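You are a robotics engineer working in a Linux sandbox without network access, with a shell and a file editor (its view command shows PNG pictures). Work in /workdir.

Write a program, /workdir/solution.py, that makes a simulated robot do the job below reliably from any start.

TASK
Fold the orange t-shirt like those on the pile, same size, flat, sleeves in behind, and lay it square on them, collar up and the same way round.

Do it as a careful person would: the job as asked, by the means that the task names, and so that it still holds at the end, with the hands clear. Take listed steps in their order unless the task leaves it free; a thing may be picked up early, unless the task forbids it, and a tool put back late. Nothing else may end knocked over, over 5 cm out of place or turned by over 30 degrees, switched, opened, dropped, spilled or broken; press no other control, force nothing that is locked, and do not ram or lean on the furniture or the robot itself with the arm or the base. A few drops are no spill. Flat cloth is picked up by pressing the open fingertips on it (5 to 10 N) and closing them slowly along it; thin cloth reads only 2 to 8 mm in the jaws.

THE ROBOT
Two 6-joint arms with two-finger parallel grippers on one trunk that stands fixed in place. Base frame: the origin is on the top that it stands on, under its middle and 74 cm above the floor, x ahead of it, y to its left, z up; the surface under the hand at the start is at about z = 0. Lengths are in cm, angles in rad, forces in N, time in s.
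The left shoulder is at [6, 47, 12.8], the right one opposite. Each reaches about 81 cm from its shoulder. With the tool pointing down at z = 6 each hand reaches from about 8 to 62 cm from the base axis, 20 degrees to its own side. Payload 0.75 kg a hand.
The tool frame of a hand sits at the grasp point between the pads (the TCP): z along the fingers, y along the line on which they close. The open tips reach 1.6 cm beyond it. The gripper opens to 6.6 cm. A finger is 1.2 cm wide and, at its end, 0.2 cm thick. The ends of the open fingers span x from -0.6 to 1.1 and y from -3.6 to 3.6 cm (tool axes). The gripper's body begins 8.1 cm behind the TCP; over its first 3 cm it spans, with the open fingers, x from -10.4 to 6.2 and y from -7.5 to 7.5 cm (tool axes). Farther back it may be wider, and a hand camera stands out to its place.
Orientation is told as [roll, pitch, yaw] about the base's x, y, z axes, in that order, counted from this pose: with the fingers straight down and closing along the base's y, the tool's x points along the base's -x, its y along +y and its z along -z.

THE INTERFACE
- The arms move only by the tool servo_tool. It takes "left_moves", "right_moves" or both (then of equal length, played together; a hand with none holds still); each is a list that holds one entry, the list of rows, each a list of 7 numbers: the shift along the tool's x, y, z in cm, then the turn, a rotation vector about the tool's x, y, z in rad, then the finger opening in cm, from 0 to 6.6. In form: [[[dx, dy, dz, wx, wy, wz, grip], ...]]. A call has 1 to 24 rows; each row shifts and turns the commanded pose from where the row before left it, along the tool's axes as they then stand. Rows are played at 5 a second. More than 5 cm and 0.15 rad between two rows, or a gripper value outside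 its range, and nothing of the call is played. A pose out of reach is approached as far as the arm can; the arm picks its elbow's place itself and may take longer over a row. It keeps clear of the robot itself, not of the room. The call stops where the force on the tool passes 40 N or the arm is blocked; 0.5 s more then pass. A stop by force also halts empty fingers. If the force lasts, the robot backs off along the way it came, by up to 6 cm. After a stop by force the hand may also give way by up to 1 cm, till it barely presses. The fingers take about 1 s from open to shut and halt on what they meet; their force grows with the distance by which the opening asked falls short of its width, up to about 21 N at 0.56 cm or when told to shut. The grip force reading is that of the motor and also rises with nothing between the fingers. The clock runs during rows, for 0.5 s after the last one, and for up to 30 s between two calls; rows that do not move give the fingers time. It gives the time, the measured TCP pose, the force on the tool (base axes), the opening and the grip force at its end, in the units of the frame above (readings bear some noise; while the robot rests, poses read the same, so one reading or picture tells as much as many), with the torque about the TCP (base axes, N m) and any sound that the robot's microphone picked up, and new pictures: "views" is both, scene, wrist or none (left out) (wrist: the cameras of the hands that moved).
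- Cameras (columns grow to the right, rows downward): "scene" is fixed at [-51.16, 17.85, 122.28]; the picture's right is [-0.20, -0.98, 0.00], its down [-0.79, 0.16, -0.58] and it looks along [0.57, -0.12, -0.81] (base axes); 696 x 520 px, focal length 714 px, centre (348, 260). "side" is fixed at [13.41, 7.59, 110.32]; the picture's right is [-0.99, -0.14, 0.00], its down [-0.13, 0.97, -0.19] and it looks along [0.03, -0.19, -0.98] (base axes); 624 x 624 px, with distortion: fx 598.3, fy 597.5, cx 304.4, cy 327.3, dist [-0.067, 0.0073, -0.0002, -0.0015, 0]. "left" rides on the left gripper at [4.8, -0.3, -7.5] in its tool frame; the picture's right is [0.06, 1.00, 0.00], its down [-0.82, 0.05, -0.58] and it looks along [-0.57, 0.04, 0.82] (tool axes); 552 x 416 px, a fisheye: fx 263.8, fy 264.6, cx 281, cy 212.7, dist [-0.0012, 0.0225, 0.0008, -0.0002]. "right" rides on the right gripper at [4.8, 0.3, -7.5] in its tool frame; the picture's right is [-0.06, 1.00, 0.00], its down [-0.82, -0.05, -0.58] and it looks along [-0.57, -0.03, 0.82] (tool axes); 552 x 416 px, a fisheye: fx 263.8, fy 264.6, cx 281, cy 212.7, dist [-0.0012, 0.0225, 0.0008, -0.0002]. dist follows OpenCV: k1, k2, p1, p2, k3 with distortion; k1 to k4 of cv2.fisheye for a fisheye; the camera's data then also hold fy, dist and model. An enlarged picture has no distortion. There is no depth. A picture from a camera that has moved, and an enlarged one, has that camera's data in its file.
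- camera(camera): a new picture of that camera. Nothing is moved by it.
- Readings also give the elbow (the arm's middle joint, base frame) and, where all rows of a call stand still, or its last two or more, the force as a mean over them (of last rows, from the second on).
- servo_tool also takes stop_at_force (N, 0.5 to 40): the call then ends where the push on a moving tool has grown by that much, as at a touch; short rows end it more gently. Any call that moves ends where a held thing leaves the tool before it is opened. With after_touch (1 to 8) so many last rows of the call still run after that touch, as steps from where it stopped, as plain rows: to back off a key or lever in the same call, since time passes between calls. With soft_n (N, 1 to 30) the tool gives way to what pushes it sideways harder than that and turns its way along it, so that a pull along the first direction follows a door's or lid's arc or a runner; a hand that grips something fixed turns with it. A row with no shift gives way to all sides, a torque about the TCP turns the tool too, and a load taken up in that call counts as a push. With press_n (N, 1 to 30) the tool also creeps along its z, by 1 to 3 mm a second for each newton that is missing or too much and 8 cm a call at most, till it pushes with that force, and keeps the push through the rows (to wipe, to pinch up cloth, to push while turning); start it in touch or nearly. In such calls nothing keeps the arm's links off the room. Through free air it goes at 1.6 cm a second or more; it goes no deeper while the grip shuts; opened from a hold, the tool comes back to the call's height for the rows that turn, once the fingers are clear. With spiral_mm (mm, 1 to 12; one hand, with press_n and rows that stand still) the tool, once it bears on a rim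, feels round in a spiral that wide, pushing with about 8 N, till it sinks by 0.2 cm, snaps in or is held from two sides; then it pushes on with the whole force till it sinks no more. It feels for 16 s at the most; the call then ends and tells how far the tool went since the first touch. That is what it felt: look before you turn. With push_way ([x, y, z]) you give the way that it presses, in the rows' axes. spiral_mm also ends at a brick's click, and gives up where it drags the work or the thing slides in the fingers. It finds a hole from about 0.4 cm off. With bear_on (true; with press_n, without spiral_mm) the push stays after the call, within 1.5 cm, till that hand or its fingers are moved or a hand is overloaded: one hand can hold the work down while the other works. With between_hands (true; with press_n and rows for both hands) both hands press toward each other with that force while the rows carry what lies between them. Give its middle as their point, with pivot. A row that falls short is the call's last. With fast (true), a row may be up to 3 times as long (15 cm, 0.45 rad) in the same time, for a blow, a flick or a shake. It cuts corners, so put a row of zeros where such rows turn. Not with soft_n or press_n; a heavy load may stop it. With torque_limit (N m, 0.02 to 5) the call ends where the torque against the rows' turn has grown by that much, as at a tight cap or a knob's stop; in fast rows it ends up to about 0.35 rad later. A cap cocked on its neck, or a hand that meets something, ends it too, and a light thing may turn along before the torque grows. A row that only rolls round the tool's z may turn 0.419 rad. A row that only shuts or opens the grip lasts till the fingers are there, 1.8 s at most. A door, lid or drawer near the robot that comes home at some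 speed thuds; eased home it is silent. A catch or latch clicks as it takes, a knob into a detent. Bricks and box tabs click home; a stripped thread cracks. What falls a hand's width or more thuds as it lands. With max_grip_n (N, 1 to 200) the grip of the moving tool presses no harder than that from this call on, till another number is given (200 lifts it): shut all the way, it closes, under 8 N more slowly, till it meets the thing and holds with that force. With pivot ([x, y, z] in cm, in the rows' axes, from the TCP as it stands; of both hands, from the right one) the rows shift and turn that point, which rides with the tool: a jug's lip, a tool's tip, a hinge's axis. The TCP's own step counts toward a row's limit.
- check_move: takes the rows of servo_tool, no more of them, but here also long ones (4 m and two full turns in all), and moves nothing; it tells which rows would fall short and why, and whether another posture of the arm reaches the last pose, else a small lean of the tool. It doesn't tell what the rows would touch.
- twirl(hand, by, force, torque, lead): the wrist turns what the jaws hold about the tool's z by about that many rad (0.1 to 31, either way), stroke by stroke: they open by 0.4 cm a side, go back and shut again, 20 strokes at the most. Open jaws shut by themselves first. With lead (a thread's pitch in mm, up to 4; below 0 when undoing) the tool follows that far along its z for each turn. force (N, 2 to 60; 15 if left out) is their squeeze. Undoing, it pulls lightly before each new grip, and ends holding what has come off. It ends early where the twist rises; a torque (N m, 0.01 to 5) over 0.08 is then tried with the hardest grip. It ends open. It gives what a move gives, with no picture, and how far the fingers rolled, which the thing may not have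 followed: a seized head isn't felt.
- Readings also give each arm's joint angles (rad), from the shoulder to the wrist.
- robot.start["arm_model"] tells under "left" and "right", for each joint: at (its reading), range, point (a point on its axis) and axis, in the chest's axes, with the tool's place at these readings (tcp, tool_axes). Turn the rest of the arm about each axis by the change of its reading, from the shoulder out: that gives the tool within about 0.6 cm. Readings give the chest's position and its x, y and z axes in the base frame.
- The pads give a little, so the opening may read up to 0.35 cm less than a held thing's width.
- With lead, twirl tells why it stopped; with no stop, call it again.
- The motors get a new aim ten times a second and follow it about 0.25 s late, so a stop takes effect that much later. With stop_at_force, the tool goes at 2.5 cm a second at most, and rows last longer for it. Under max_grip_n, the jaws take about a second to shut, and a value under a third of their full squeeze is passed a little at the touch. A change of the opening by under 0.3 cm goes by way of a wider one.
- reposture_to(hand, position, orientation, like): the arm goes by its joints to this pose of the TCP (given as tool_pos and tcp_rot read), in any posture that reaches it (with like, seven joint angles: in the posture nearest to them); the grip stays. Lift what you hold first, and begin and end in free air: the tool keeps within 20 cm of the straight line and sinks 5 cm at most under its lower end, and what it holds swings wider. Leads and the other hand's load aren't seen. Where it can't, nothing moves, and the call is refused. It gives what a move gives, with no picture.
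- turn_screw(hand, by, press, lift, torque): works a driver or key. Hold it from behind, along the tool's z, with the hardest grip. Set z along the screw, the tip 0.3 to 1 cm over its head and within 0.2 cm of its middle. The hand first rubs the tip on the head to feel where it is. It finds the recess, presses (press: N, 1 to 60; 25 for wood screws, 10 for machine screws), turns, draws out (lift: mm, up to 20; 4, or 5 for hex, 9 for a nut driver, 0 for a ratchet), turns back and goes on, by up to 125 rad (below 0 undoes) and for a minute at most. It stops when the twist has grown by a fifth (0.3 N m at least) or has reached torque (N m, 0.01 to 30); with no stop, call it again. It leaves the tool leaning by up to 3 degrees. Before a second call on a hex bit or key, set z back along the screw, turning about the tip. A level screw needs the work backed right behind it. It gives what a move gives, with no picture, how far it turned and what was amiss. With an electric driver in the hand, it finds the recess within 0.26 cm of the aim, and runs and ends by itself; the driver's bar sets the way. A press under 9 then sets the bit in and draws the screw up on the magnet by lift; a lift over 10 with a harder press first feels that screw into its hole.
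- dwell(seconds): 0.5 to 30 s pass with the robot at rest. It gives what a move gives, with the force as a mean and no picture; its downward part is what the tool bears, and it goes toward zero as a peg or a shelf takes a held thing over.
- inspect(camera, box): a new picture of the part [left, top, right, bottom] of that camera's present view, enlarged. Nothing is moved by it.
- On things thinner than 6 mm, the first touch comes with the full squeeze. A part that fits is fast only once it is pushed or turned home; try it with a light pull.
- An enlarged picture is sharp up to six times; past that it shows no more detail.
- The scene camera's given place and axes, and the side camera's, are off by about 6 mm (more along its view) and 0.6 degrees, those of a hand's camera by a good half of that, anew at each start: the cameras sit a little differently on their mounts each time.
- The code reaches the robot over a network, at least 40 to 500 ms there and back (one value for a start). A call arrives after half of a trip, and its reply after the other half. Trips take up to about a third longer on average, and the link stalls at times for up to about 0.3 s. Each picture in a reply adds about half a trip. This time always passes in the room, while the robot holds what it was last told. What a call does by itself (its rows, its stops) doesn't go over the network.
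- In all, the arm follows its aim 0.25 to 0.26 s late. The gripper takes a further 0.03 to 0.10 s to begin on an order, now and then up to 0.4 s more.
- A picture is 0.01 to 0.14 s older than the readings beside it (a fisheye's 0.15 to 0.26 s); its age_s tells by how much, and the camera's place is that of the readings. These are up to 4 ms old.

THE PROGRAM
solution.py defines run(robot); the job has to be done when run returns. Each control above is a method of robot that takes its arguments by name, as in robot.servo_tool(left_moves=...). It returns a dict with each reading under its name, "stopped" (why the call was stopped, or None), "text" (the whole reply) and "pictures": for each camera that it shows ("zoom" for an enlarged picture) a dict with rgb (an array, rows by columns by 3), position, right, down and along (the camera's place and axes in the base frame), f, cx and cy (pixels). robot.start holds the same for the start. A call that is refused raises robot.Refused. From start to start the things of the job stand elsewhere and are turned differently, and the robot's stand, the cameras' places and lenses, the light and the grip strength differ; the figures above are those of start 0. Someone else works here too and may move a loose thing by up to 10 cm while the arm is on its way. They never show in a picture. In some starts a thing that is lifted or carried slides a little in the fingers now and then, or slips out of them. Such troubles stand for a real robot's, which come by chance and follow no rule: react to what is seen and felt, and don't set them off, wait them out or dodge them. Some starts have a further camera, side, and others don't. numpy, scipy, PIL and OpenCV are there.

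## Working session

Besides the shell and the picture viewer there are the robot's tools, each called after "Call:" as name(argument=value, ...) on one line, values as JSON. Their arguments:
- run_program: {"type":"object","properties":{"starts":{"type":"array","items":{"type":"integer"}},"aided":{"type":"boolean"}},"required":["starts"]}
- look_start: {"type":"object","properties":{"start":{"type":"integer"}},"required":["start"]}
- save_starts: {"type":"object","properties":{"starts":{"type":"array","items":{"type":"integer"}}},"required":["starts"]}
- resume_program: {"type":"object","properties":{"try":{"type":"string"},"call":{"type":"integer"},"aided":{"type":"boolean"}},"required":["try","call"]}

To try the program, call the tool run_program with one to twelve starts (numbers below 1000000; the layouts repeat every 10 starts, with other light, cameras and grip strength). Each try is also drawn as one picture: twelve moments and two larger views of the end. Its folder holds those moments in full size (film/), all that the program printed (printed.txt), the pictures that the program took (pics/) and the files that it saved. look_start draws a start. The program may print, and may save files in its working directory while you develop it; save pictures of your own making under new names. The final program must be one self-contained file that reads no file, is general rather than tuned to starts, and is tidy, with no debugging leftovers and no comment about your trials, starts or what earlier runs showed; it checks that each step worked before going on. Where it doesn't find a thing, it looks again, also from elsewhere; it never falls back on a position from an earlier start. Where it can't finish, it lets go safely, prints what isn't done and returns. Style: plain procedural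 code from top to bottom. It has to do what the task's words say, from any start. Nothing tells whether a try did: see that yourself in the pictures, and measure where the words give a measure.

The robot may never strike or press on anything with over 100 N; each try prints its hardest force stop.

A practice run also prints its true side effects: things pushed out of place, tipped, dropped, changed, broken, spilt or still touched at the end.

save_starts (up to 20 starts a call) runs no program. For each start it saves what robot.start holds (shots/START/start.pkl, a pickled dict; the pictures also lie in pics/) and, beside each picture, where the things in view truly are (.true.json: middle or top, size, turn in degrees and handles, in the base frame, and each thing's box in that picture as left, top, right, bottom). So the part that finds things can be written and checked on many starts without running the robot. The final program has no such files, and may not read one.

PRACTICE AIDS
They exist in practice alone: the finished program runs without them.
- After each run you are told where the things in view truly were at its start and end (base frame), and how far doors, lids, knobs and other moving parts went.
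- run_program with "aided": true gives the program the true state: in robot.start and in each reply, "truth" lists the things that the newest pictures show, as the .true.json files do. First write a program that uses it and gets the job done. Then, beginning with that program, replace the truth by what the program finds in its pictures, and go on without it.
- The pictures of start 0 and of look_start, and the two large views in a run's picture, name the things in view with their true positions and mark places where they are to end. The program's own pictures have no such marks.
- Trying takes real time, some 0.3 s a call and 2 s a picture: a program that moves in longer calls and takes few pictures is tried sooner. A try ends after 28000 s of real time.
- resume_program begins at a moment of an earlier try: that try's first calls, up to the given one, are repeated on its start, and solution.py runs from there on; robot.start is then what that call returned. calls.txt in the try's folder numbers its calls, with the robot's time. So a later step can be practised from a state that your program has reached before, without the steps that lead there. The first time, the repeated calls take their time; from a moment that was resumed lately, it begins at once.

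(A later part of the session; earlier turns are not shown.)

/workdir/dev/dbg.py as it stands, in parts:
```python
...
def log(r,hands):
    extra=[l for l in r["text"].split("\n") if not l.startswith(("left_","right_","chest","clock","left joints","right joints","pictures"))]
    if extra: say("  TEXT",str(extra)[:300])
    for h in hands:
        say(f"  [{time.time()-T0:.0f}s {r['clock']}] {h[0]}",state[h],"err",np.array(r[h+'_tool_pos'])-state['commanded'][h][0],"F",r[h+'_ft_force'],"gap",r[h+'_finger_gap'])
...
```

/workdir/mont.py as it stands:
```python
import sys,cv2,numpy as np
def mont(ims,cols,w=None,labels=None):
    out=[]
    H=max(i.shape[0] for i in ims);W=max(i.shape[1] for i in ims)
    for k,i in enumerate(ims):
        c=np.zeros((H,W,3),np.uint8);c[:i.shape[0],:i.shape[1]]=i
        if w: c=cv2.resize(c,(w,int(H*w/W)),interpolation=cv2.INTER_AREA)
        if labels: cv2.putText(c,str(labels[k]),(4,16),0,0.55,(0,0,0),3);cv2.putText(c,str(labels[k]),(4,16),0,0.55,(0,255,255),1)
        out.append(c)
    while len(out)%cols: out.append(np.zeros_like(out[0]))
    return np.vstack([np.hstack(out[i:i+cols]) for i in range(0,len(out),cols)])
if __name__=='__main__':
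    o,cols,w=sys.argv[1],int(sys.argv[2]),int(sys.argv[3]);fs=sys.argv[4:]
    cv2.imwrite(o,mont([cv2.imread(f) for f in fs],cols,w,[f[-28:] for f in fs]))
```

```bash
cd /workdir && cat ps.py; python ps.py '01[3-6]' | tail -40; cat rs.py hv.py lib.py | head -90
```

```text
import re,glob,sys,numpy as np
R=[]
for f in sorted(glob.glob(f'runs/{sys.argv[1]}_start*/log.txt')):
    last={};lab='';pend={}
    for l in open(f):
        m=re.match(r'#\d+ (\w+)',l)
        if m and m.group(1) not in('hover','more','follow'): lab=m.group(1)
        m=re.match(r'  \[\S+ (\S+)\] (\w) (\[.*?\]) err (\[.*?\]) F (\[.*?\]) gap (.*)',l)
        if not m: continue
        h=m.group(2);a,e,F=[np.array(eval(m.group(i))) for i in(3,4,5)];g=float(m.group(6))
        if h in pend: pend.pop(h)['next']=g if a[6]==0 else None
        if a[6]==0 and h in last and last[h][0][6]>0:
            r=np.hypot(a[0]-6,a[1]-(47 if h=='l' else -47))
            pend[h]=dict(f=f[5:8]+'/'+f[14:-8],t=m.group(1),h=h,lab=lab,r=round(r),z0=last[h][0][2],e0=last[h][1][2],F0=last[h][2][2],z=a[2],e=e[2],F=F[2],g=g,open=last[h][0][6],next=None);R.append(pend[h])
        last[h]=a,e,F
bad=lambda r:r['g']<.08 or r['next']==0
for lab in('start','dragged','diag','rect','flat','side','zstrip','zhalf'):
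    for h in'lr':
        S=[r for r in R if r['lab']==lab and r['h']==h]
        if S: print(lab,h,len(S),'bad',sum(map(bad,S)),'F',np.percentile([r['F'] for r in S],[5,25,50,75,95]).round(),'r',np.median([r['r'] for r in S]))
for lo,hi in((-9,3),(3,6),(6,10),(10,14),(14,18),(18,50)):
    S=[r for r in R if lo<=r['F']<hi];print(lo,hi,len(S),sum(map(bad,S)))
for r in R:
    if bad(r): print(*[f'{v}' if k in('f','h','lab') else f'{k}={v}' for k,v in r.items()])
013/2 t=185.2 r zstrip r=64 z0=-0.3 e0=0.5 F0=19.6 z=-1.1 e=1.2 F=15.0 g=0.0 open=5.4 next=None
013/2 t=203.1 r zstrip r=65 z0=-0.3 e0=0.5 F0=17.1 z=-1.3 e=1.3 F=13.9 g=0.0 open=6.1 next=None
013/4 t=136.7 l side r=56 z0=-0.2 e0=0.5 F0=15.2 z=-0.5 e=0.9 F=9.7 g=0.0 open=4.0 next=None
013/7 t=147.3 r zstrip r=68 z0=-0.4 e0=1.6 F0=20.9 z=0.3 e=0.8 F=8.5 g=0.0 open=4.0 next=None
013/7 t=165.1 r zstrip r=68 z0=-0.4 e0=1.6 F0=21.8 z=0.1 e=0.9 F=9.2 g=0.0 open=4.7 next=None
013/7 t=182.9 r zstrip r=68 z0=-0.4 e0=1.6 F0=22.9 z=-0.0 e=1.1 F=10.8 g=0.0 open=5.4 next=None
013/7 t=197.1 r zstrip r=69 z0=-0.4 e0=1.7 F0=24.1 z=-0.2 e=1.2 F=10.7 g=0.0 open=6.1 next=None
013/9 t=180.0 r zstrip r=64 z0=-0.3 e0=1.1 F0=20.5 z=-0.1 e=0.8 F=10.1 g=0.0 open=4.0 next=None
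013/9 t=196.1 r zstrip r=63 z0=-0.3 e0=1.1 F0=20.4 z=-0.3 e=0.9 F=11.2 g=0.0 open=4.7 next=None
013/9 t=215.3 r zstrip r=64 z0=-0.3 e0=1.1 F0=21.7 z=-0.4 e=1.1 F=12.9 g=0.0 open=5.4 next=None
013/9 t=231.0 r zstrip r=64 z0=-0.3 e0=1.1 F0=20.4 z=-0.6 e=1.2 F=11.3 g=0.0 open=6.1 next=None
014/22 t=147.0 r zstrip r=57 z0=-0.2 e0=1.0 F0=12.0 z=-0.0 e=0.8 F=8.8 g=0.0 open=4.0 next=None
014/4 t=136.5 l side r=58 z0=-0.2 e0=0.7 F0=12.6 z=-0.3 e=0.9 F=10.5 g=0.0 open=4.0 next=None
015/0 t=149.7 l zstrip r=17 z0=0.4 e0=-0.0 F0=16.5 z=0.0 e=0.3 F=20.7 g=0.5 open=4.0 next=0.0
015/22 t=163.1 l zstrip r=24 z0=0.3 e0=0.1 F0=8.0 z=-0.0 e=0.4 F=16.7 g=0.0 open=4.0 next=None
015/23 t=199.4 l zstrip r=23 z0=-0.1 e0=0.4 F0=3.5 z=-0.1 e=0.5 F=9.4 g=0.6 open=2.0 next=0.0
015/4 t=140.1 l side r=56 z0=-0.2 e0=0.5 F0=9.3 z=-0.5 e=0.8 F=12.4 g=0.0 open=4.0 next=None
015/5 t=168.6 l zstrip r=19 z0=0.4 e0=0.0 F0=20.8 z=0.1 e=0.3 F=22.0 g=0.5 open=4.0 next=0.0
015/6 t=164.4 l zstrip r=19 z0=0.4 e0=0.0 F0=15.0 z=0.0 e=0.3 F=22.4 g=0.0 open=4.0 next=None
016/100 t=325.5 l diag r=52 z0=-0.1 e0=1.4 F0=3.1 z=0.5 e=0.7 F=-0.7 g=0.0 open=4.0 next=None
016/100 t=338.9 l diag r=52 z0=-0.1 e0=1.4 F0=3.1 z=0.4 e=0.8 F=1.3 g=0.0 open=4.7 next=None
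016/100 t=352.8 l diag r=52 z0=-0.1 e0=1.3 F0=2.9 z=0.2 e=0.9 F=0.7 g=0.0 open=5.4 next=None
016/100 t=391.7 l rect r=45 z0=-0.0 e0=1.2 F0=2.6 z=0.5 e=0.5 F=-0.4 g=0.0 open=4.0 next=None
016/100 t=391.7 r rect r=57 z0=-0.2 e0=1.9 F0=2.5 z=0.9 e=0.8 F=0.7 g=0.0 open=4.0 next=None
016/100 t=405.5 l rect r=45 z0=-0.0 e0=1.3 F0=3.2 z=0.5 e=0.5 F=-0.9 g=0.0 open=4.7 next=None
016/100 t=405.5 r rect r=57 z0=-0.2 e0=1.9 F0=2.8 z=0.8 e=1.1 F=-1.2 g=0.0 open=4.7 next=None
016/100 t=419.2 l rect r=45 z0=-0.0 e0=1.5 F0=3.6 z=0.5 e=0.8 F=0.4 g=0.0 open=5.4 next=None
016/100 t=419.2 r rect r=57 z0=-0.2 e0=2.1 F0=2.2 z=0.8 e=0.9 F=-0.6 g=0.0 open=5.4 next=None
016/100 t=432.9 l rect r=45 z0=-0.0 e0=1.5 F0=3.2 z=0.5 e=1.0 F=0.2 g=0.0 open=6.1 next=None
016/100 t=432.9 r rect r=57 z0=-0.2 e0=2.1 F0=3.1 z=0.7 e=1.2 F=-0.6 g=0.0 open=6.1 next=None
016/104 t=321.3 l side r=63 z0=-0.3 e0=1.0 F0=6.3 z=-0.2 e=0.8 F=4.6 g=0.0 open=4.0 next=None
016/104 t=393.0 l zstrip r=25 z0=0.3 e0=0.1 F0=3.1 z=-0.0 e=-0.0 F=0.3 g=0.0 open=4.0 next=None
016/104 t=406.5 l zstrip r=24 z0=0.3 e0=0.2 F0=2.2 z=0.0 e=0.0 F=1.6 g=0.0 open=4.7 next=None
016/107 t=189.2 l start r=63 z0=-0.3 e0=4.7 F0=34.8 z=3.4 e=0.5 F=4.6 g=0.0 open=5.7 next=None
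016/108 t=173.7 l zstrip r=24 z0=0.3 e0=0.3 F0=19.7 z=0.1 e=0.4 F=18.5 g=0.2 open=4.0 next=0.0
016/108 t=197.9 l zstrip r=23 z0=0.3 e0=0.3 F0=11.4 z=0.2 e=0.4 F=11.1 g=0.1 open=4.0 next=0.0
016/108 t=226.5 l zstrip r=23 z0=0.3 e0=0.3 F0=15.1 z=0.2 e=0.4 F=13.1 g=0.2 open=4.0 next=0.0
016/112 t=356.3 l side r=51 z0=-0.1 e0=0.6 F0=8.3 z=-0.3 e=0.7 F=8.5 g=0.0 open=4.0 next=None
016/112 t=368.3 l side r=51 z0=-0.1 e0=0.6 F0=8.2 z=-0.4 e=0.8 F=9.0 g=0.0 open=4.7 next=None
016/113 t=298.7 l side r=55 z0=-0.2 e0=0.9 F0=2.6 z=-0.1 e=0.7 F=2.1 g=0.0 open=4.0 next=None
"""restart sequences"""
import sys,glob,os,re
from tv import *
ims=[];L=[]
for d in sys.argv[2:]:
    rows=[]
    for f in sorted(glob.glob(d+'/s*.pkl'),key=lambda f:int(re.search(r'/s(\d+)_',f).group(1))):
        k=f.split('_')[-1][:-4]
        if k=='start': rows.append({})
        if k in('start','dragged','diag','rect'): rows[-1][k]=f
    for r in rows[int(sys.argv[1]):]:
        for k in('start','dragged','diag','rect'):
            ims.append(show(r[k],box=(8,64,-24,46),res=3.2) if k in r else np.zeros((10,10,3),np.uint8));L.append(r[k][14:-4].replace('_start','') if k=='start' else '')
cv2.imwrite('v/a.png',mont(ims,8,None,L))
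"""halves in the swing's frame, with numbers"""
from lib import *
from mont import mont
import sv
exec(open('src/f_hands.py').read());exec(open('src/g_steps.py').read())
ims=[];Ls=[]
for f in sorted(glob.glob(f'runs/{sys.argv[1]}_start*/s*_zhalf.pkl')):
    d=os.path.dirname(f);log=open(d+'/log.txt').read()
    if 'variant -1' in log or 'variant 0.1' in log: continue
    z=[x for x in sorted(glob.glob(d+'/s*_zstrip.pkl')) if x<f][-1]
    g=[x for x in sorted(glob.glob(d+'/s*_side.pkl')) if x<z][-1];m,k,t0=mask_of(g);fr=middle_line(m,sv.frame_of(z)[0])
    top=farthest(m,fr,(1,0))[0]
    h=[x for x in sorted(glob.glob(d+'/s*_half.pkl')) if x<f][-1];m2,k,t=mask_of(h,1.5)
    ys=np.arange(-6,6.1,1.);sl,c=np.polyfit(ys,[top_edge(m2,fr,y) for y in ys],1)
    E=np.array([[side_edge(m2,fr,c-a,s) for a in(3,9,15)] for s in(1,-1)])
    seg=log[:log.index('#'+os.path.basename(f)[1:3])];p=re.findall(r'^pinched at (.*) crease',seg,re.M)[-1];sh=re.findall(r'^shift \w+ (\[.*?\])',seg,re.M)[-2:]
    seg=seg[seg.index('#'+os.path.basename(z)[1:3]):]
    print(f[5:8],f[14:-14],'hovers',seg.count('hover'),p,'top',round(top,1),*sh,'crease',round(top-c,1),'ang',round(np.degrees(sl)),'W',np.round(E[0]-E[1],1),'mid',np.round(E.mean(0),1),'neck',*[round(within(u['neck'][:2],fr)[1],1) for u in(t0,t)])
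    cam=pickle.load(open(f,'rb'))['pictures']['zoom'];res=8
    xs=0-(np.arange(32*res)+.5)/res;ys=14-(np.arange(28*res)+.5)/res
    G=placed(np.stack(np.meshgrid(xs,ys,indexing='ij'),-1),fr)
    im=cv2.remap(cam['rgb'],project(cam,np.dstack([G,np.full(G.shape[:2],1.5)])).astype(np.float32),None,cv2.INTER_CUBIC)[...,::-1].copy()
    for y in(-9,0,9): im[::8,int((14-y)*res)]=(255,255,0)
    ims.append(im);Ls.append(f[6:8]+' '+f[14:-14])
cv2.imwrite('v/a.png',mont(ims,7,None,Ls))
import pickle,glob,sys,os,time
for f in 'a_head b_motion c_vision d_model e_pile'.split(): exec(open(f'/workdir/src/{f}.py').read())
def say(*a): pass
def keep(*a,**k): pass
def mask_of(f,h=0.7):
    d=pickle.load(open(f,'rb'));n='side' if 'side' in d['pictures'] else list(d['pictures'])[0]
    v,k=top_view(n,d['pictures'][n],h);state['view']=v
    m=largest_blob(shirt_colours(v)&k)
    return largest_blob(m|hull(m)&~k),k,d['truth']
BLUE=np.array([(21.4,-9.1,26),(22.7,-12.1,31),(18.6,-14,-5),(20,-15.9,-19),(16.3,-16,-5),(18.5,-3.3,4),(19.9,-13.7,5),(22.3,-2.6,11),(17,-17.8,-19),(20.3,-12.7,-10)])
```

```bash
cd /workdir && cat > lg.py <<'E'
import re,glob,sys,numpy as np
for f in sorted(glob.glob(f'runs/{sys.argv[1]}_start*/log.txt')):
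    L=open(f).read().split('\n');out=[]
    for i,l in enumerate(L):
        if l.startswith('span'):
            j=i-1;S=[]
            while True:
                m=[re.match(r'  \[\S+ (\S+)\] (\w) (\[.*?\]) err (\[.*?\]) F (\[.*?\]) gap (.*)',k) for k in L[j-1:j+1]]
                if not all(m): break
                (a,e,F),(b,e2,F2)=[[np.array(eval(x.group(k))) for k in(3,4,5)] for x in m]
                if a[2]<25: break
                d=a[:2]-b[:2];s=np.linalg.norm(d)
                S.append(f"{s:.0f}:{(e2-e)[:2]@d/s:.1f}/{(F2-F)[:2]@d/s/2:.0f}N");j-=2
            out.append(' '.join(S[::-1])+'>'+l[5:])
    print(f[14:-8],' | '.join(out[:3]))
E
python lg.py 016; grep -h "TEXT" runs/01[3-6]*/log.txt | sed 's/[0-9.]\+/N/g' | cut -c1-200 | sort | uniq -c | sort -rn | head -12
```

```text
100 37:0.8/4N 43:1.1/4N 47:1.8/2N 50:2.7/8N>47.2 | 35:1.4/4N 41:1.9/8N 44:2.6/10N>41.2 | 27:0.3/2N 28:1.0/6N 30:1.2/-1N>29
101 37:0.7/4N 43:0.9/4N 47:1.8/6N 50:2.7/6N>47.1 | 35:1.3/1N 41:1.7/4N 44:2.7/6N>40.9 | 26:0.6/1N 28:1.0/5N 30:1.2/3N>29
102 37:0.7/4N 43:1.0/5N 47:1.9/9N 50:3.0/7N>46.6 | 35:1.3/4N 41:2.7/8N>38.2 | 25:0.3/-2N 28:1.3/4N 30:1.6/3N>29
103 37:0.6/1N 43:1.1/4N 47:2.0/7N 50:3.0/5N>46.6 | 35:1.0/3N 41:1.3/5N 44:2.5/8N>41.7 | 25:0.8/5N 29:0.9/5N 30:1.1/2N>29
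104 50:0.9/1N 50:0.6/-1N 53:0.6/-2N>52 | 37:0.8/1N 43:1.5/4N 47:2.3/9N>44.9 | 35:1.4/3N 41:4.3/11N>34.8
105 37:0.5/1N 43:1.0/5N 47:2.2/7N>45.1 | 35:1.3/6N 41:2.2/4N>39.1 | 24:0.0/-0N 29:1.1/8N 30:1.3/3N>29
106 37:0.8/3N 43:1.1/4N 47:1.9/4N 50:2.9/7N>46.8 | 35:1.1/5N 41:1.6/7N 44:2.7/6N>41.1 | 25:0.7/7N 28:1.3/2N 30:1.6/2N>29
107 37:0.5/1N 43:1.4/5N 47:2.6/5N>44.4 | 35:1.2/2N 41:1.7/4N 44:3.2/7N>40.2 | 26:0.1/1N 28:1.1/4N 30:1.3/6N>29
108 37:0.6/1N 43:1.4/5N 47:2.7/7N>44.1 | 35:1.3/4N 41:1.6/4N 44:2.9/9N>40.7 | 25:1.0/6N 28:1.1/6N 30:1.5/5N>29
109 37:0.7/2N 43:1.2/4N 47:1.9/7N 50:2.8/5N>47.0 | 35:1.2/4N 41:1.8/6N 44:3.0/8N>40.5
112 37:0.6/2N 43:1.2/3N 47:2.2/6N>45.1 | 35:1.0/5N 41:2.1/9N 44:3.5/12N>39.4 | 26:1.0/6N 28:1.1/5N 30:1.5/5N>29
113 37:0.4/-0N 43:0.9/2N 47:2.2/8N>45.2 | 35:1.2/2N 41:2.0/8N 44:3.3/9N>39.9 | 25:0.9/6N 29:1.1/0N 30:1.0/6N>29
     64   TEXT ['stops so far: N, the hardest at N N']
     13   TEXT ['stopped in row N (left hand): the held thing left the tool; the commanded pose is now the measured one']
      9   TEXT ["right hand out of reach, approached as far as the arm can: row N (row N: the arm would meet the robot's body; short by N cm and N rad)"]
      6   TEXT ['the right forearm leant on something, up to N N']
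      4   TEXT ['stops so far: N, the hardest at N N', 'stopped in row N (left hand): the force on the tool passed its limit at N N (the readings are from after the stop); the commanded pose is now the measur
      3   TEXT ['stopped in row N (right hand): the held thing left the tool; the commanded pose is now the measured one']
      1   TEXT ['the left forearm leant on something, up to N N', 'stops so far: N, the hardest at N N']
      1   TEXT ['stops so far: N, the hardest at N N', 'stopped in row N (left hand): the held thing left the tool; the commanded pose is now the measured one']
      1   TEXT ['stops so far: N, the hardest at N N', 'stopped in row N (left hand): the arm was blocked; the commanded pose is now the measured one']
      1   TEXT ['left hand out of reach, approached as far as the arm can: row N (row N: the arm would meet the other arm; short by N cm and N rad)']
```

```bash
cd /workdir && grep -A2 -h "leant\|would meet\|blocked" runs/01[3-6]*/log.txt | cut -c1-190 | grep -v "^--" | head -60; grep -c "leant" runs/01[3-6]*/log.txt | grep -v ":0"
```

```text
  TEXT ["right hand out of reach, approached as far as the arm can: row 16 (row 16: the arm would meet the robot's body; short by 1.1 cm and 0.0 rad)"]
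  [1421s 161.2] l [17.1, 35.7, 4.9, 85.7, 0.0, 0.0, 6.6] err [-0.0, 0.1, 0.1] F [1.7, 0.3, 4.0] gap 6.6
  [1421s 161.2] r [11.0, 23.5, 4.9, 59.9, 25.8, 44.6, 6.6] err [0.8, -0.4, -0.9] F [1.7, -13.7, 3.2] gap 6.6
  TEXT ["right hand out of reach, approached as far as the arm can: row 1 (row 1: the arm would meet the robot's body; short by 1.3 cm and 0.035 rad)"]
  [1424s 162.1] l [17.1, 35.7, 4.9, 85.7, 0.0, 0.0, 6.6] err [-0.0, 0.1, 0.0] F [1.0, 0.1, 3.0] gap 6.6
  [1424s 162.1] r [11.0, 23.5, 4.9, 59.9, 25.8, 44.6, 6.6] err [0.8, -0.4, -0.9] F [2.1, -7.9, 1.9] gap 6.6
  TEXT ["right hand out of reach, approached as far as the arm can: row 1 (row 1: the arm would meet the robot's body; short by 1.2 cm and 0.035 rad)"]
  [1427s 163.0] l [17.1, 35.7, 4.9, 85.7, 0.0, 0.0, 6.6] err [-0.0, 0.1, 0.0] F [2.1, 0.0, 2.9] gap 6.6
  [1427s 163.0] r [11.0, 23.5, 4.9, 59.9, 25.8, 44.6, 6.6] err [0.8, -0.4, -0.9] F [0.6, -8.2, 2.8] gap 6.6
  TEXT ["right hand out of reach, approached as far as the arm can: row 3 (row 3: the arm would meet the robot's body; short by 1.0 cm and 0.0 rad)"]
  [1464s 150.0] l [17.0, 29.6, 0.3, 78.4, 0.0, 0.0, 4.0] err [0.7, -0.1, -0.1] F [0.3, 3.4, 17.7] gap 4.0
  [1464s 150.0] r [9.5, 20.7, -0.4, 56.0, 19.3, 28.6, 4.0] err [1.1, 0.1, 1.8] F [0.4, -10.8, 14.6] gap 4.0
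  TEXT ["right hand out of reach, approached as far as the arm can: row 1 (row 1: the arm would meet the robot's body; short by 2.1 cm and 0.035 rad)"]
  [1470s 150.8] l [17.0, 29.6, 0.3, 78.4, 0.0, 0.0, 4.0] err [0.7, -0.1, -0.1] F [-1.7, 4.5, 19.5] gap 4.0
  [1470s 150.8] r [9.5, 20.7, -0.4, 56.0, 19.3, 28.6, 4.0] err [1.1, 0.2, 1.8] F [1.0, -12.4, 15.0] gap 4.0
  TEXT ["right hand out of reach, approached as far as the arm can: row 1 (row 1: the arm would meet the robot's body; short by 2.2 cm and 0.035 rad)"]
  [1476s 151.6] l [17.0, 29.6, 0.3, 78.4, 0.0, 0.0, 4.0] err [0.7, -0.1, -0.1] F [-1.4, 4.7, 18.9] gap 4.0
  [1476s 151.6] r [9.5, 20.7, -0.4, 56.0, 19.3, 28.6, 4.0] err [1.1, 0.2, 1.8] F [1.4, -11.8, 14.1] gap 4.0
  TEXT ["right hand out of reach, approached as far as the arm can: row 1 (row 1: the arm would meet the robot's body; short by 1.2 cm and 0.0 rad)"]
  [1550s 170.3] l [17.1, 31.8, 2.6, 82.9, 0.0, 0.0, 4.0] err [0.1, 0.1, -0.3] F [2.2, 0.1, 1.8] gap 4.0
  [1550s 170.3] r [10.3, 20.0, 2.6, 55.5, 23.8, 34.6, 4.0] err [1.2, -0.1, -1.9] F [-0.6, 11.6, -1.4] gap 4.0
  TEXT ["right hand out of reach, approached as far as the arm can: row 1 (row 1: the arm would meet the robot's body; short by 2.2 cm and 0.035 rad)"]
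  [1552s 171.4] l [17.1, 31.8, 2.6, 82.9, 0.0, 0.0, 4.0] err [0.1, 0.1, -0.3] F [2.1, 0.0, 2.7] gap 4.0
  [1552s 171.4] r [10.3, 20.0, 2.6, 55.5, 23.8, 34.6, 4.0] err [1.2, -0.1, -1.9] F [-0.1, 5.3, -1.7] gap 4.0
  TEXT ["right hand out of reach, approached as far as the arm can: row 1 (row 1: the arm would meet the robot's body; short by 2.2 cm and 0.035 rad)"]
  [1553s 172.6] l [17.1, 31.8, 2.6, 82.9, 0.0, 0.0, 4.0] err [0.1, 0.1, -0.3] F [2.4, -0.1, 2.9] gap 4.0
  [1553s 172.6] r [10.3, 20.0, 2.6, 55.5, 23.8, 34.6, 4.0] err [1.1, -0.1, -1.9] F [-0.3, 5.3, -1.6] gap 4.0
  TEXT ['the right forearm leant on something, up to 17 N']
  [1840s 196.1] l [14.8, 30.2, -0.1, 72.7, 0.0, 0.0, 0.0] err [1.1, -1.0, 0.4] F [1.3, 3.0, 24.6] gap 0.2
  [1840s 196.1] r [9.8, 16.2, -0.3, 63.8, 14.6, 29.6, 0.0] err [-1.2, 0.7, 0.9] F [-4.0, -1.6, 11.2] gap 0.0
  TEXT ['the right forearm leant on something, up to 7 N']
  [1853s 198.6] l [14.8, 30.2, 12.0, 72.7, 0.0, 0.0, 3.5] err [0.1, 0.3, -1.0] F [-1.1, 0.3, -3.7] gap 3.4
  [1853s 198.6] r [8.4, 13.5, 12.0, 63.8, 14.6, 29.6, 3.5] err [0.5, -0.6, -3.2] F [0.1, -1.0, -4.2] gap 3.5
  TEXT ['the right forearm leant on something, up to 17 N']
  [1935s 215.3] l [15.3, 30.6, -0.1, 74.4, 0.0, 0.0, 0.0] err [1.3, -1.0, 0.5] F [2.4, 3.4, 22.3] gap 0.7
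  [1935s 215.3] r [9.8, 16.8, -0.4, 63.8, 14.6, 29.6, 0.0] err [-1.3, 1.0, 1.1] F [-4.9, 0.8, 12.9] gap 0.0
  TEXT ['the right forearm leant on something, up to 10 N']
  [1954s 217.8] l [15.3, 30.6, 12.0, 74.4, 0.0, 0.0, 3.5] err [-0.0, 0.4, -1.2] F [0.2, 1.5, -3.9] gap 3.5
  [1954s 217.8] r [8.5, 14.1, 12.0, 63.8, 14.6, 29.6, 3.5] err [0.5, -0.5, -3.4] F [0.0, -0.4, -4.7] gap 3.5
  TEXT ['the right forearm leant on something, up to 21 N']
  [1995s 231.0] l [14.5, 30.6, -0.2, 72.3, 0.0, 0.0, 0.0] err [1.4, -1.2, 0.5] F [4.2, 2.1, 26.5] gap 0.6
  [1995s 231.0] r [9.4, 16.6, -0.6, 63.8, 14.6, 29.6, 0.0] err [-0.9, 1.0, 1.2] F [-4.7, -1.1, 11.3] gap 0.0
  TEXT ['the right forearm leant on something, up to 9 N']
  [2012s 233.5] l [14.5, 30.6, 12.0, 72.3, 0.0, 0.0, 3.5] err [0.3, 0.2, -1.1] F [-0.3, 1.4, -3.6] gap 3.5
  [2012s 233.5] r [8.1, 13.9, 12.0, 63.8, 14.6, 29.6, 3.5] err [0.4, -0.4, -3.5] F [1.0, -0.6, -3.5] gap 3.5
  TEXT ['left hand out of reach, approached as far as the arm can: row 14 (row 14: the arm would meet the other arm; short by 2.1 cm and 0.0 rad)']
  [1743s 155.8] l [23.7, -0.3, 8.6, -26.5, 0.0, 0.0, 6.6] err [0.1, 0.3, 0.9] F [-3.9, 10.3, -1.6] gap 6.4
  [1754s 156.7] l [23.7, -0.3, 6.0, -26.5, 0.0, 0.0, 6.6] err [-0.0, -0.3, 0.5] F [0.8, -2.6, 3.3] gap 6.4
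  TEXT ['the left forearm leant on something, up to 18 N', 'stops so far: 1, the hardest at 41 N']
  [1584s 210.8] l [56.4, 16.9, 12.0, -72.1, 27.7, -85.6, 6.4] err [-0.0, 0.1, -0.8] F [8.7, -0.9, -4.8] gap 6.4
  [1584s 210.8] r [30.0, -38.0, 31.5, 20.6, 0.0, 0.0, 3.5] err [-0.1, -0.1, -0.7] F [-4.3, -1.5, -5.6] gap 3.5
  TEXT ['stops so far: 2, the hardest at 40 N', 'stopped in row 19 (left hand): the arm was blocked; the commanded pose is now the measured one']
  [1171s 109.0] l [48.0, 37.0, 3.0, -30.0, 29.0, -7.8, 0.0] err [-3.8, -15.2, 6.0] F [-6.1, -4.7, 3.4] gap 0.4
SETBACK stopped in row 19 (left hand): the arm was blocked; the commanded pose is now the measured one ^^^^^^^^^^^^^^^^^^^^^^^^^^^^^^^^^^^^^^^^^^^^^^^^^^^^^^^^^^^^^^^^^^^^^^^^^^^^^^^^^^^^^^^
                    at([48, 21], 18), at([48, 37], 3, -30, 30 * way(-15))]})
                    ^^^^^^^^^^^^^^^^^^^^^^^^^^^^^^^^^^^^^^^^^^^^^^^^^^^^^^^^
<run_path>.Setback: stopped in row 19 (left hand): the arm was blocked; the commanded pose is now the measured one

  TEXT ['stops so far: 2, the hardest at 40 N']
runs/013_start9/log.txt:6
runs/016_start107/log.txt:1
```

```bash
cd /workdir && cat judge.py; python judge.py 015; ls runs/015_start1 | head -50; python - <<'E'
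import pickle,glob
f=sorted(glob.glob('/workdir/runs/015_start1/s*_end.pkl'))[-1]
d=pickle.load(open(f,'rb'))
for t in d['reply']['truth']:
    if 'shirt' in t['name']: print(t)
E
grep -h "^end\|^half" runs/015*/log.txt
```

```text
"""judge.py NNN : truth-based numbers for strips and ends"""
from lib import *
import sv
for d in sorted(glob.glob(f'runs/{sys.argv[1]}_start*')):
    out=[d[14:]]
    for f in sorted(glob.glob(d+'/s*_zstrip.pkl'))[-1:]:
        g=sorted(x for x in glob.glob(d+'/s*_side.pkl') if x<f)[-1];m,k,t=mask_of(g);fr,_=sv.frame_of(f)
        mid=np.mean([side_edge(m,fr,13,s) for s in(1,-1)]);tips=np.array([farthest(m,fr,(1,0),lambda x,y:s*(y-mid)>1.5) for s in(1,-1)])
        out+=['neck-mid',np.round([within(t['neck'][:2],fr)[1]-mid],1),'tips',np.round(tips[:,1]-mid,1)]
    for f in sorted(glob.glob(d+'/s*_end.pkl')):
        D=pickle.load(open(f,'rb'));t=D['truth'];n=int(d[14:])
        if not t: continue
        b=[x for x in D['reply']['truth'] if 'blue' in x['name']];fr=BLUE[n%10]*1.
        if b: fr=np.array([*b[0]['centre'][:2],b[0]['turn']+90]) if 'turn' in b[0] else np.array([*b[0]['centre'][:2],[v for k,v in b[0].items() if 'yaw' in k or 'turn' in k][0]+90])
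        c=within(np.array(t['corners'])[:,:2],fr);e=[c[1]-c[0],c[2]-c[1]];e.sort(key=lambda v:-abs(v[0]))
        out+=['\n    end c',np.round(c.mean(0),1),'size',np.round(np.linalg.norm(e,axis=1),1),'ang',round(wrap(angle_of(e[0]),180)),'neck',np.round(within(t['neck'][:2],fr),1),'top',t['top_z'],'pile',np.round(fr-BLUE[n%10],1) if b else '?']
    print(*out)
0 neck-mid [-1.3] tips [ 4.6 -5.7]
1 neck-mid [-0.2] tips [ 5.3 -5.2] 
    end c [ 0.8 -0.1] size [17.5 17.6] ang -4 neck [10.8 -0.7] top 9.0 pile [0. 0. 0.] 
    end c [-0.1 -0.1] size [19.3 17.9] ang -2 neck [10.8 -0.7] top 8.2 pile [0. 0. 0.] 
    end c [-0.2 -0.2] size [20. 18.] ang -3 neck [10.8 -0.8] top 7.7 pile [0. 0. 0.]
2 neck-mid [-0.7] tips [ 5.2 -5.4] 
    end c [2.1 0.4] size [17.8 18.2] ang 0 neck [ 9.4 -0.4] top 8.7 pile [0. 0. 0.] 
    end c [1.4 0.3] size [18.7 18.2] ang 0 neck [ 9.6 -0.4] top 8.6 pile [0. 0. 0.] 
    end c [1.3 0.3] size [18.8 18.3] ang 0 neck [ 9.7 -0.7] top 8.6 pile [0. 0. 0.]
22 neck-mid [-1.4] tips [ 4.1 -5.8] 
    end c [ 0.7 -1.7] size [18.9 14.4] ang -7 neck [10.4 -3.1] top 8.2 pile [0. 0. 0.] 
    end c [ 0.4 -1.7] size [19.6 14.7] ang -9 neck [10.5 -3.2] top 8.1 pile [0. 0. 0.] 
    end c [ 0.2 -1.8] size [20.  14.5] ang -8 neck [10.6 -3.5] top 7.8 pile [0. 0. 0.]
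23 neck-mid [0.4] tips [ 6.1 -4.7]
3 neck-mid [0.4] tips [ 5.  -5.3] 
    end c [1.3 0.8] size [19.1 16.9] ang -2 neck [10.8 -0.7] top 8.9 pile [0. 0. 0.] 
    end c [0.8 0.6] size [20.2 17.1] ang -2 neck [10.8 -0.6] top 8.3 pile [0. 0. 0.] 
    end c [0.8 0.6] size [20.8 17. ] ang -2 neck [10.9 -0.8] top 7.8 pile [0. 0. 0.]
4 neck-mid [1.5] tips [ 5.8 -4.1] 
    end c [0.8 0.8] size [19.8 17.5] ang -1 neck [10.7 -1.1] top 9.4 pile [0. 0. 0.] 
    end c [0.1 0.8] size [20.7 17.6] ang 0 neck [10.8 -1.1] top 8.6 pile [0. 0. 0.] 
    end c [-0.   0.8] size [21.5 17.5] ang 0 neck [10.7 -1.2] top 8.2 pile [0. 0. 0.]
5 neck-mid [-1.] tips [ 4.3 -5.8]
6 neck-mid [0.4] tips [ 5.6 -4.9] 
    end c [ 1.8 -0. ] size [18.6 18.2] ang -7 neck [10.6 -5.9] top 8.8 pile [0. 0. 0.] 
    end c [1. 0.] size [20.7 18.2] ang -6 neck [10.8 -5.9] top 8.0 pile [0. 0. 0.] 
    end c [ 0.  -0.7] size [18.5 20.8] ang -13 neck [10.8 -6.3] top 7.8 pile [0. 0. 0.]
7 neck-mid [0.3] tips [ 4.8 -5.4] 
    end c [ 3.4 -0.1] size [21.3 18.3] ang 0 neck [ 6.  -3.5] top 8.3 pile [-0.5  0.2  0. ] 
    end c [2.5 0.2] size [23.5 17.7] ang -2 neck [ 6.3 -3.5] top 7.8 pile [-0.5  0.2  0. ] 
    end c [2.3 0.1] size [24.  17.6] ang -3 neck [ 6.3 -4. ] top 7.6 pile [-0.5  0.2  0. ]
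8 neck-mid [0.1] tips [ 4.3 -6.2] 
    end c [2.  1.4] size [18.9 17.1] ang 1 neck [7.5 0.1] top 8.5 pile [-0.4  0.   5. ] 
    end c [1.2 1.3] size [20.4 16.9] ang 0 neck [7.6 0.3] top 8.5 pile [-0.3 -0.3  6. ] 
    end c [1.  1.3] size [20.6 16.9] ang 0 neck [ 7.6 -0.1] top 8.3 pile [-0.3 -0.3  6. ]
9 neck-mid [-0.8] tips [ 4.  -5.8] 
    end c [1.4 0.1] size [18.  19.6] ang -5 neck [ 8.3 -2.2] top 8.5 pile [0. 0. 0.] 
    end c [0.7 0.3] size [20.1 19.7] ang -8 neck [ 8.5 -2.3] top 8.6 pile [0. 0. 0.] 
    end c [0.7 0.3] size [20.1 19.8] ang -7 neck [ 8.5 -2.5] top 8.2 pile [0. 0. 0.]
calls.txt
film
film.png
log.txt
pics
printed.txt
s00_pile.pkl
s01_start.pkl
s02_hover.pkl
s03_dragged.pkl
s04_hover.pkl
s05_diag.pkl
s06_hover.pkl
s07_rect.pkl
s08_more.pkl
s09_follow.pkl
s10_hover.pkl
s11_flat.pkl
s12_hover.pkl
s13_side.pkl
s14_hover.pkl
s15_side.pkl
s16_zstrip.pkl
s17_hover.pkl
s18_over.pkl
s19_half.pkl
s20_zhalf.pkl
s21_hover.pkl
s22_hang.pkl
s23_follow.pkl
s24_held_end.pkl
s25_follow.pkl
s26_end.pkl
s27_more.pkl
s28_zend.pkl
s29_zscene.pkl
s30_wrist.pkl
s31_end.pkl
s32_more.pkl
s33_patend.pkl
solution.py
{'name': 'orange t-shirt', 'centre': [21.7, -12.4, 5.5], 'corners': [[9.2, -9.3, 5.2], [17.7, -25.2, 5.3], [35.3, -15.7, 4.5], [28.2, 0.7, 5.3]], 'top_z': 7.7, 'own_corners': [[26.7, -4.7, 4.5], [30.7, -17.2, 4.7], [23.0, -10.8, 4.8], [21.9, -6.4, 5.9]], 'lies_open': 0.28, 'neck': [32.4, -7.2, 4.3]}
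{'name': 'shirt basket', 'centre': [25.4, 72.0, 3.8], 'size': [31.0, 23.5, 7.5], 'yaw': 0.0, 'tilt': 0, 'foot_top_z': [0.0, 7.5]}
{'name': 'folded blue t-shirt', 'centre': [22.7, -12.1, 3.1], 'size': [18.9, 22.9, 2.1], 'yaw': -59.0, 'tilt': 0, 'foot_top_z': [2.1, 4.2]}
{'name': 'folded teal t-shirt', 'centre': [23.3, -11.6, 1.0], 'size': [18.9, 22.9, 2.1], 'yaw': -62.0, 'tilt': 0, 'foot_top_z': [-0.2, 2.2]}
half [45.8, 11.0, -19.2] 22.2 19.2 fill 89.3
end [0.6, -0.3] -3.8 23.3 19.1 fill 88.4 edges [[1.2, -0.4], [-0.2, 0.5]]
half [45.3, 4.5, -28.3] 20.6 19.7 fill 93.4
end [1.4, 0.3] -0.2 21.3 20.5 fill 87.6 edges [[0.7, 1.1], [-2.1, 0.5]]
half [47.2, 2.3, -28.8] 23.9 19.8 fill 81.2
end [0.8, 0.4] -13.4 23.5 21.9 fill 82.3 edges [[2.0, 1.6], [0.5, 2.0]]
half [42.5, 4.6, -34.4] 22.2 20.5 fill 87.8
end [1.3, 0.5] -1.4 21.6 20.0 fill 89.7 edges [[0.9, 1.0], [-1.7, 0.3]]
half [45.6, -0.2, -22.6] 23.0 21.0 fill 85.3
end [0.6, 1.0] -1.4 23.1 19.7 fill 89.4 edges [[0.8, 1.3], [-0.4, -0.5]]
half [44.3, 5.9, -25.1] 21.5 21.7 fill 84.9
end [1.4, 0.2] -7.9 22.6 22.4 fill 85.4 edges [[1.4, 1.6], [-1.3, 2.4]]
half [51.5, 13.7, 0.0] 20.8 19.6 fill 90.7
end [1.2, -0.3] -4.3 21.5 21.8 fill 86.1 edges [[1.0, 0.6], [-1.4, 1.9]]
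half [46.5, 1.9, -5.0] 22.0 20.6 fill 84.2
end [0.9, 1.0] 7.1 21.9 19.8 fill 89.6 edges [[1.1, 2.1], [-1.3, -0.8]]
half [45.2, 6.3, -16.2] 21.9 21.1 fill 88.2
end [0.5, -0.1] -4.9 20.8 21.1 fill 91.2 edges [[0.4, 0.7], [-1.3, 1.7]]
```

```bash
cd /workdir && BOX=0,62,-10,52 python tv.py 5 4.5 $(ls runs/016_start10[0-9]/s*_over.pkl | head -10) && echo ok
```

```text
ok
```

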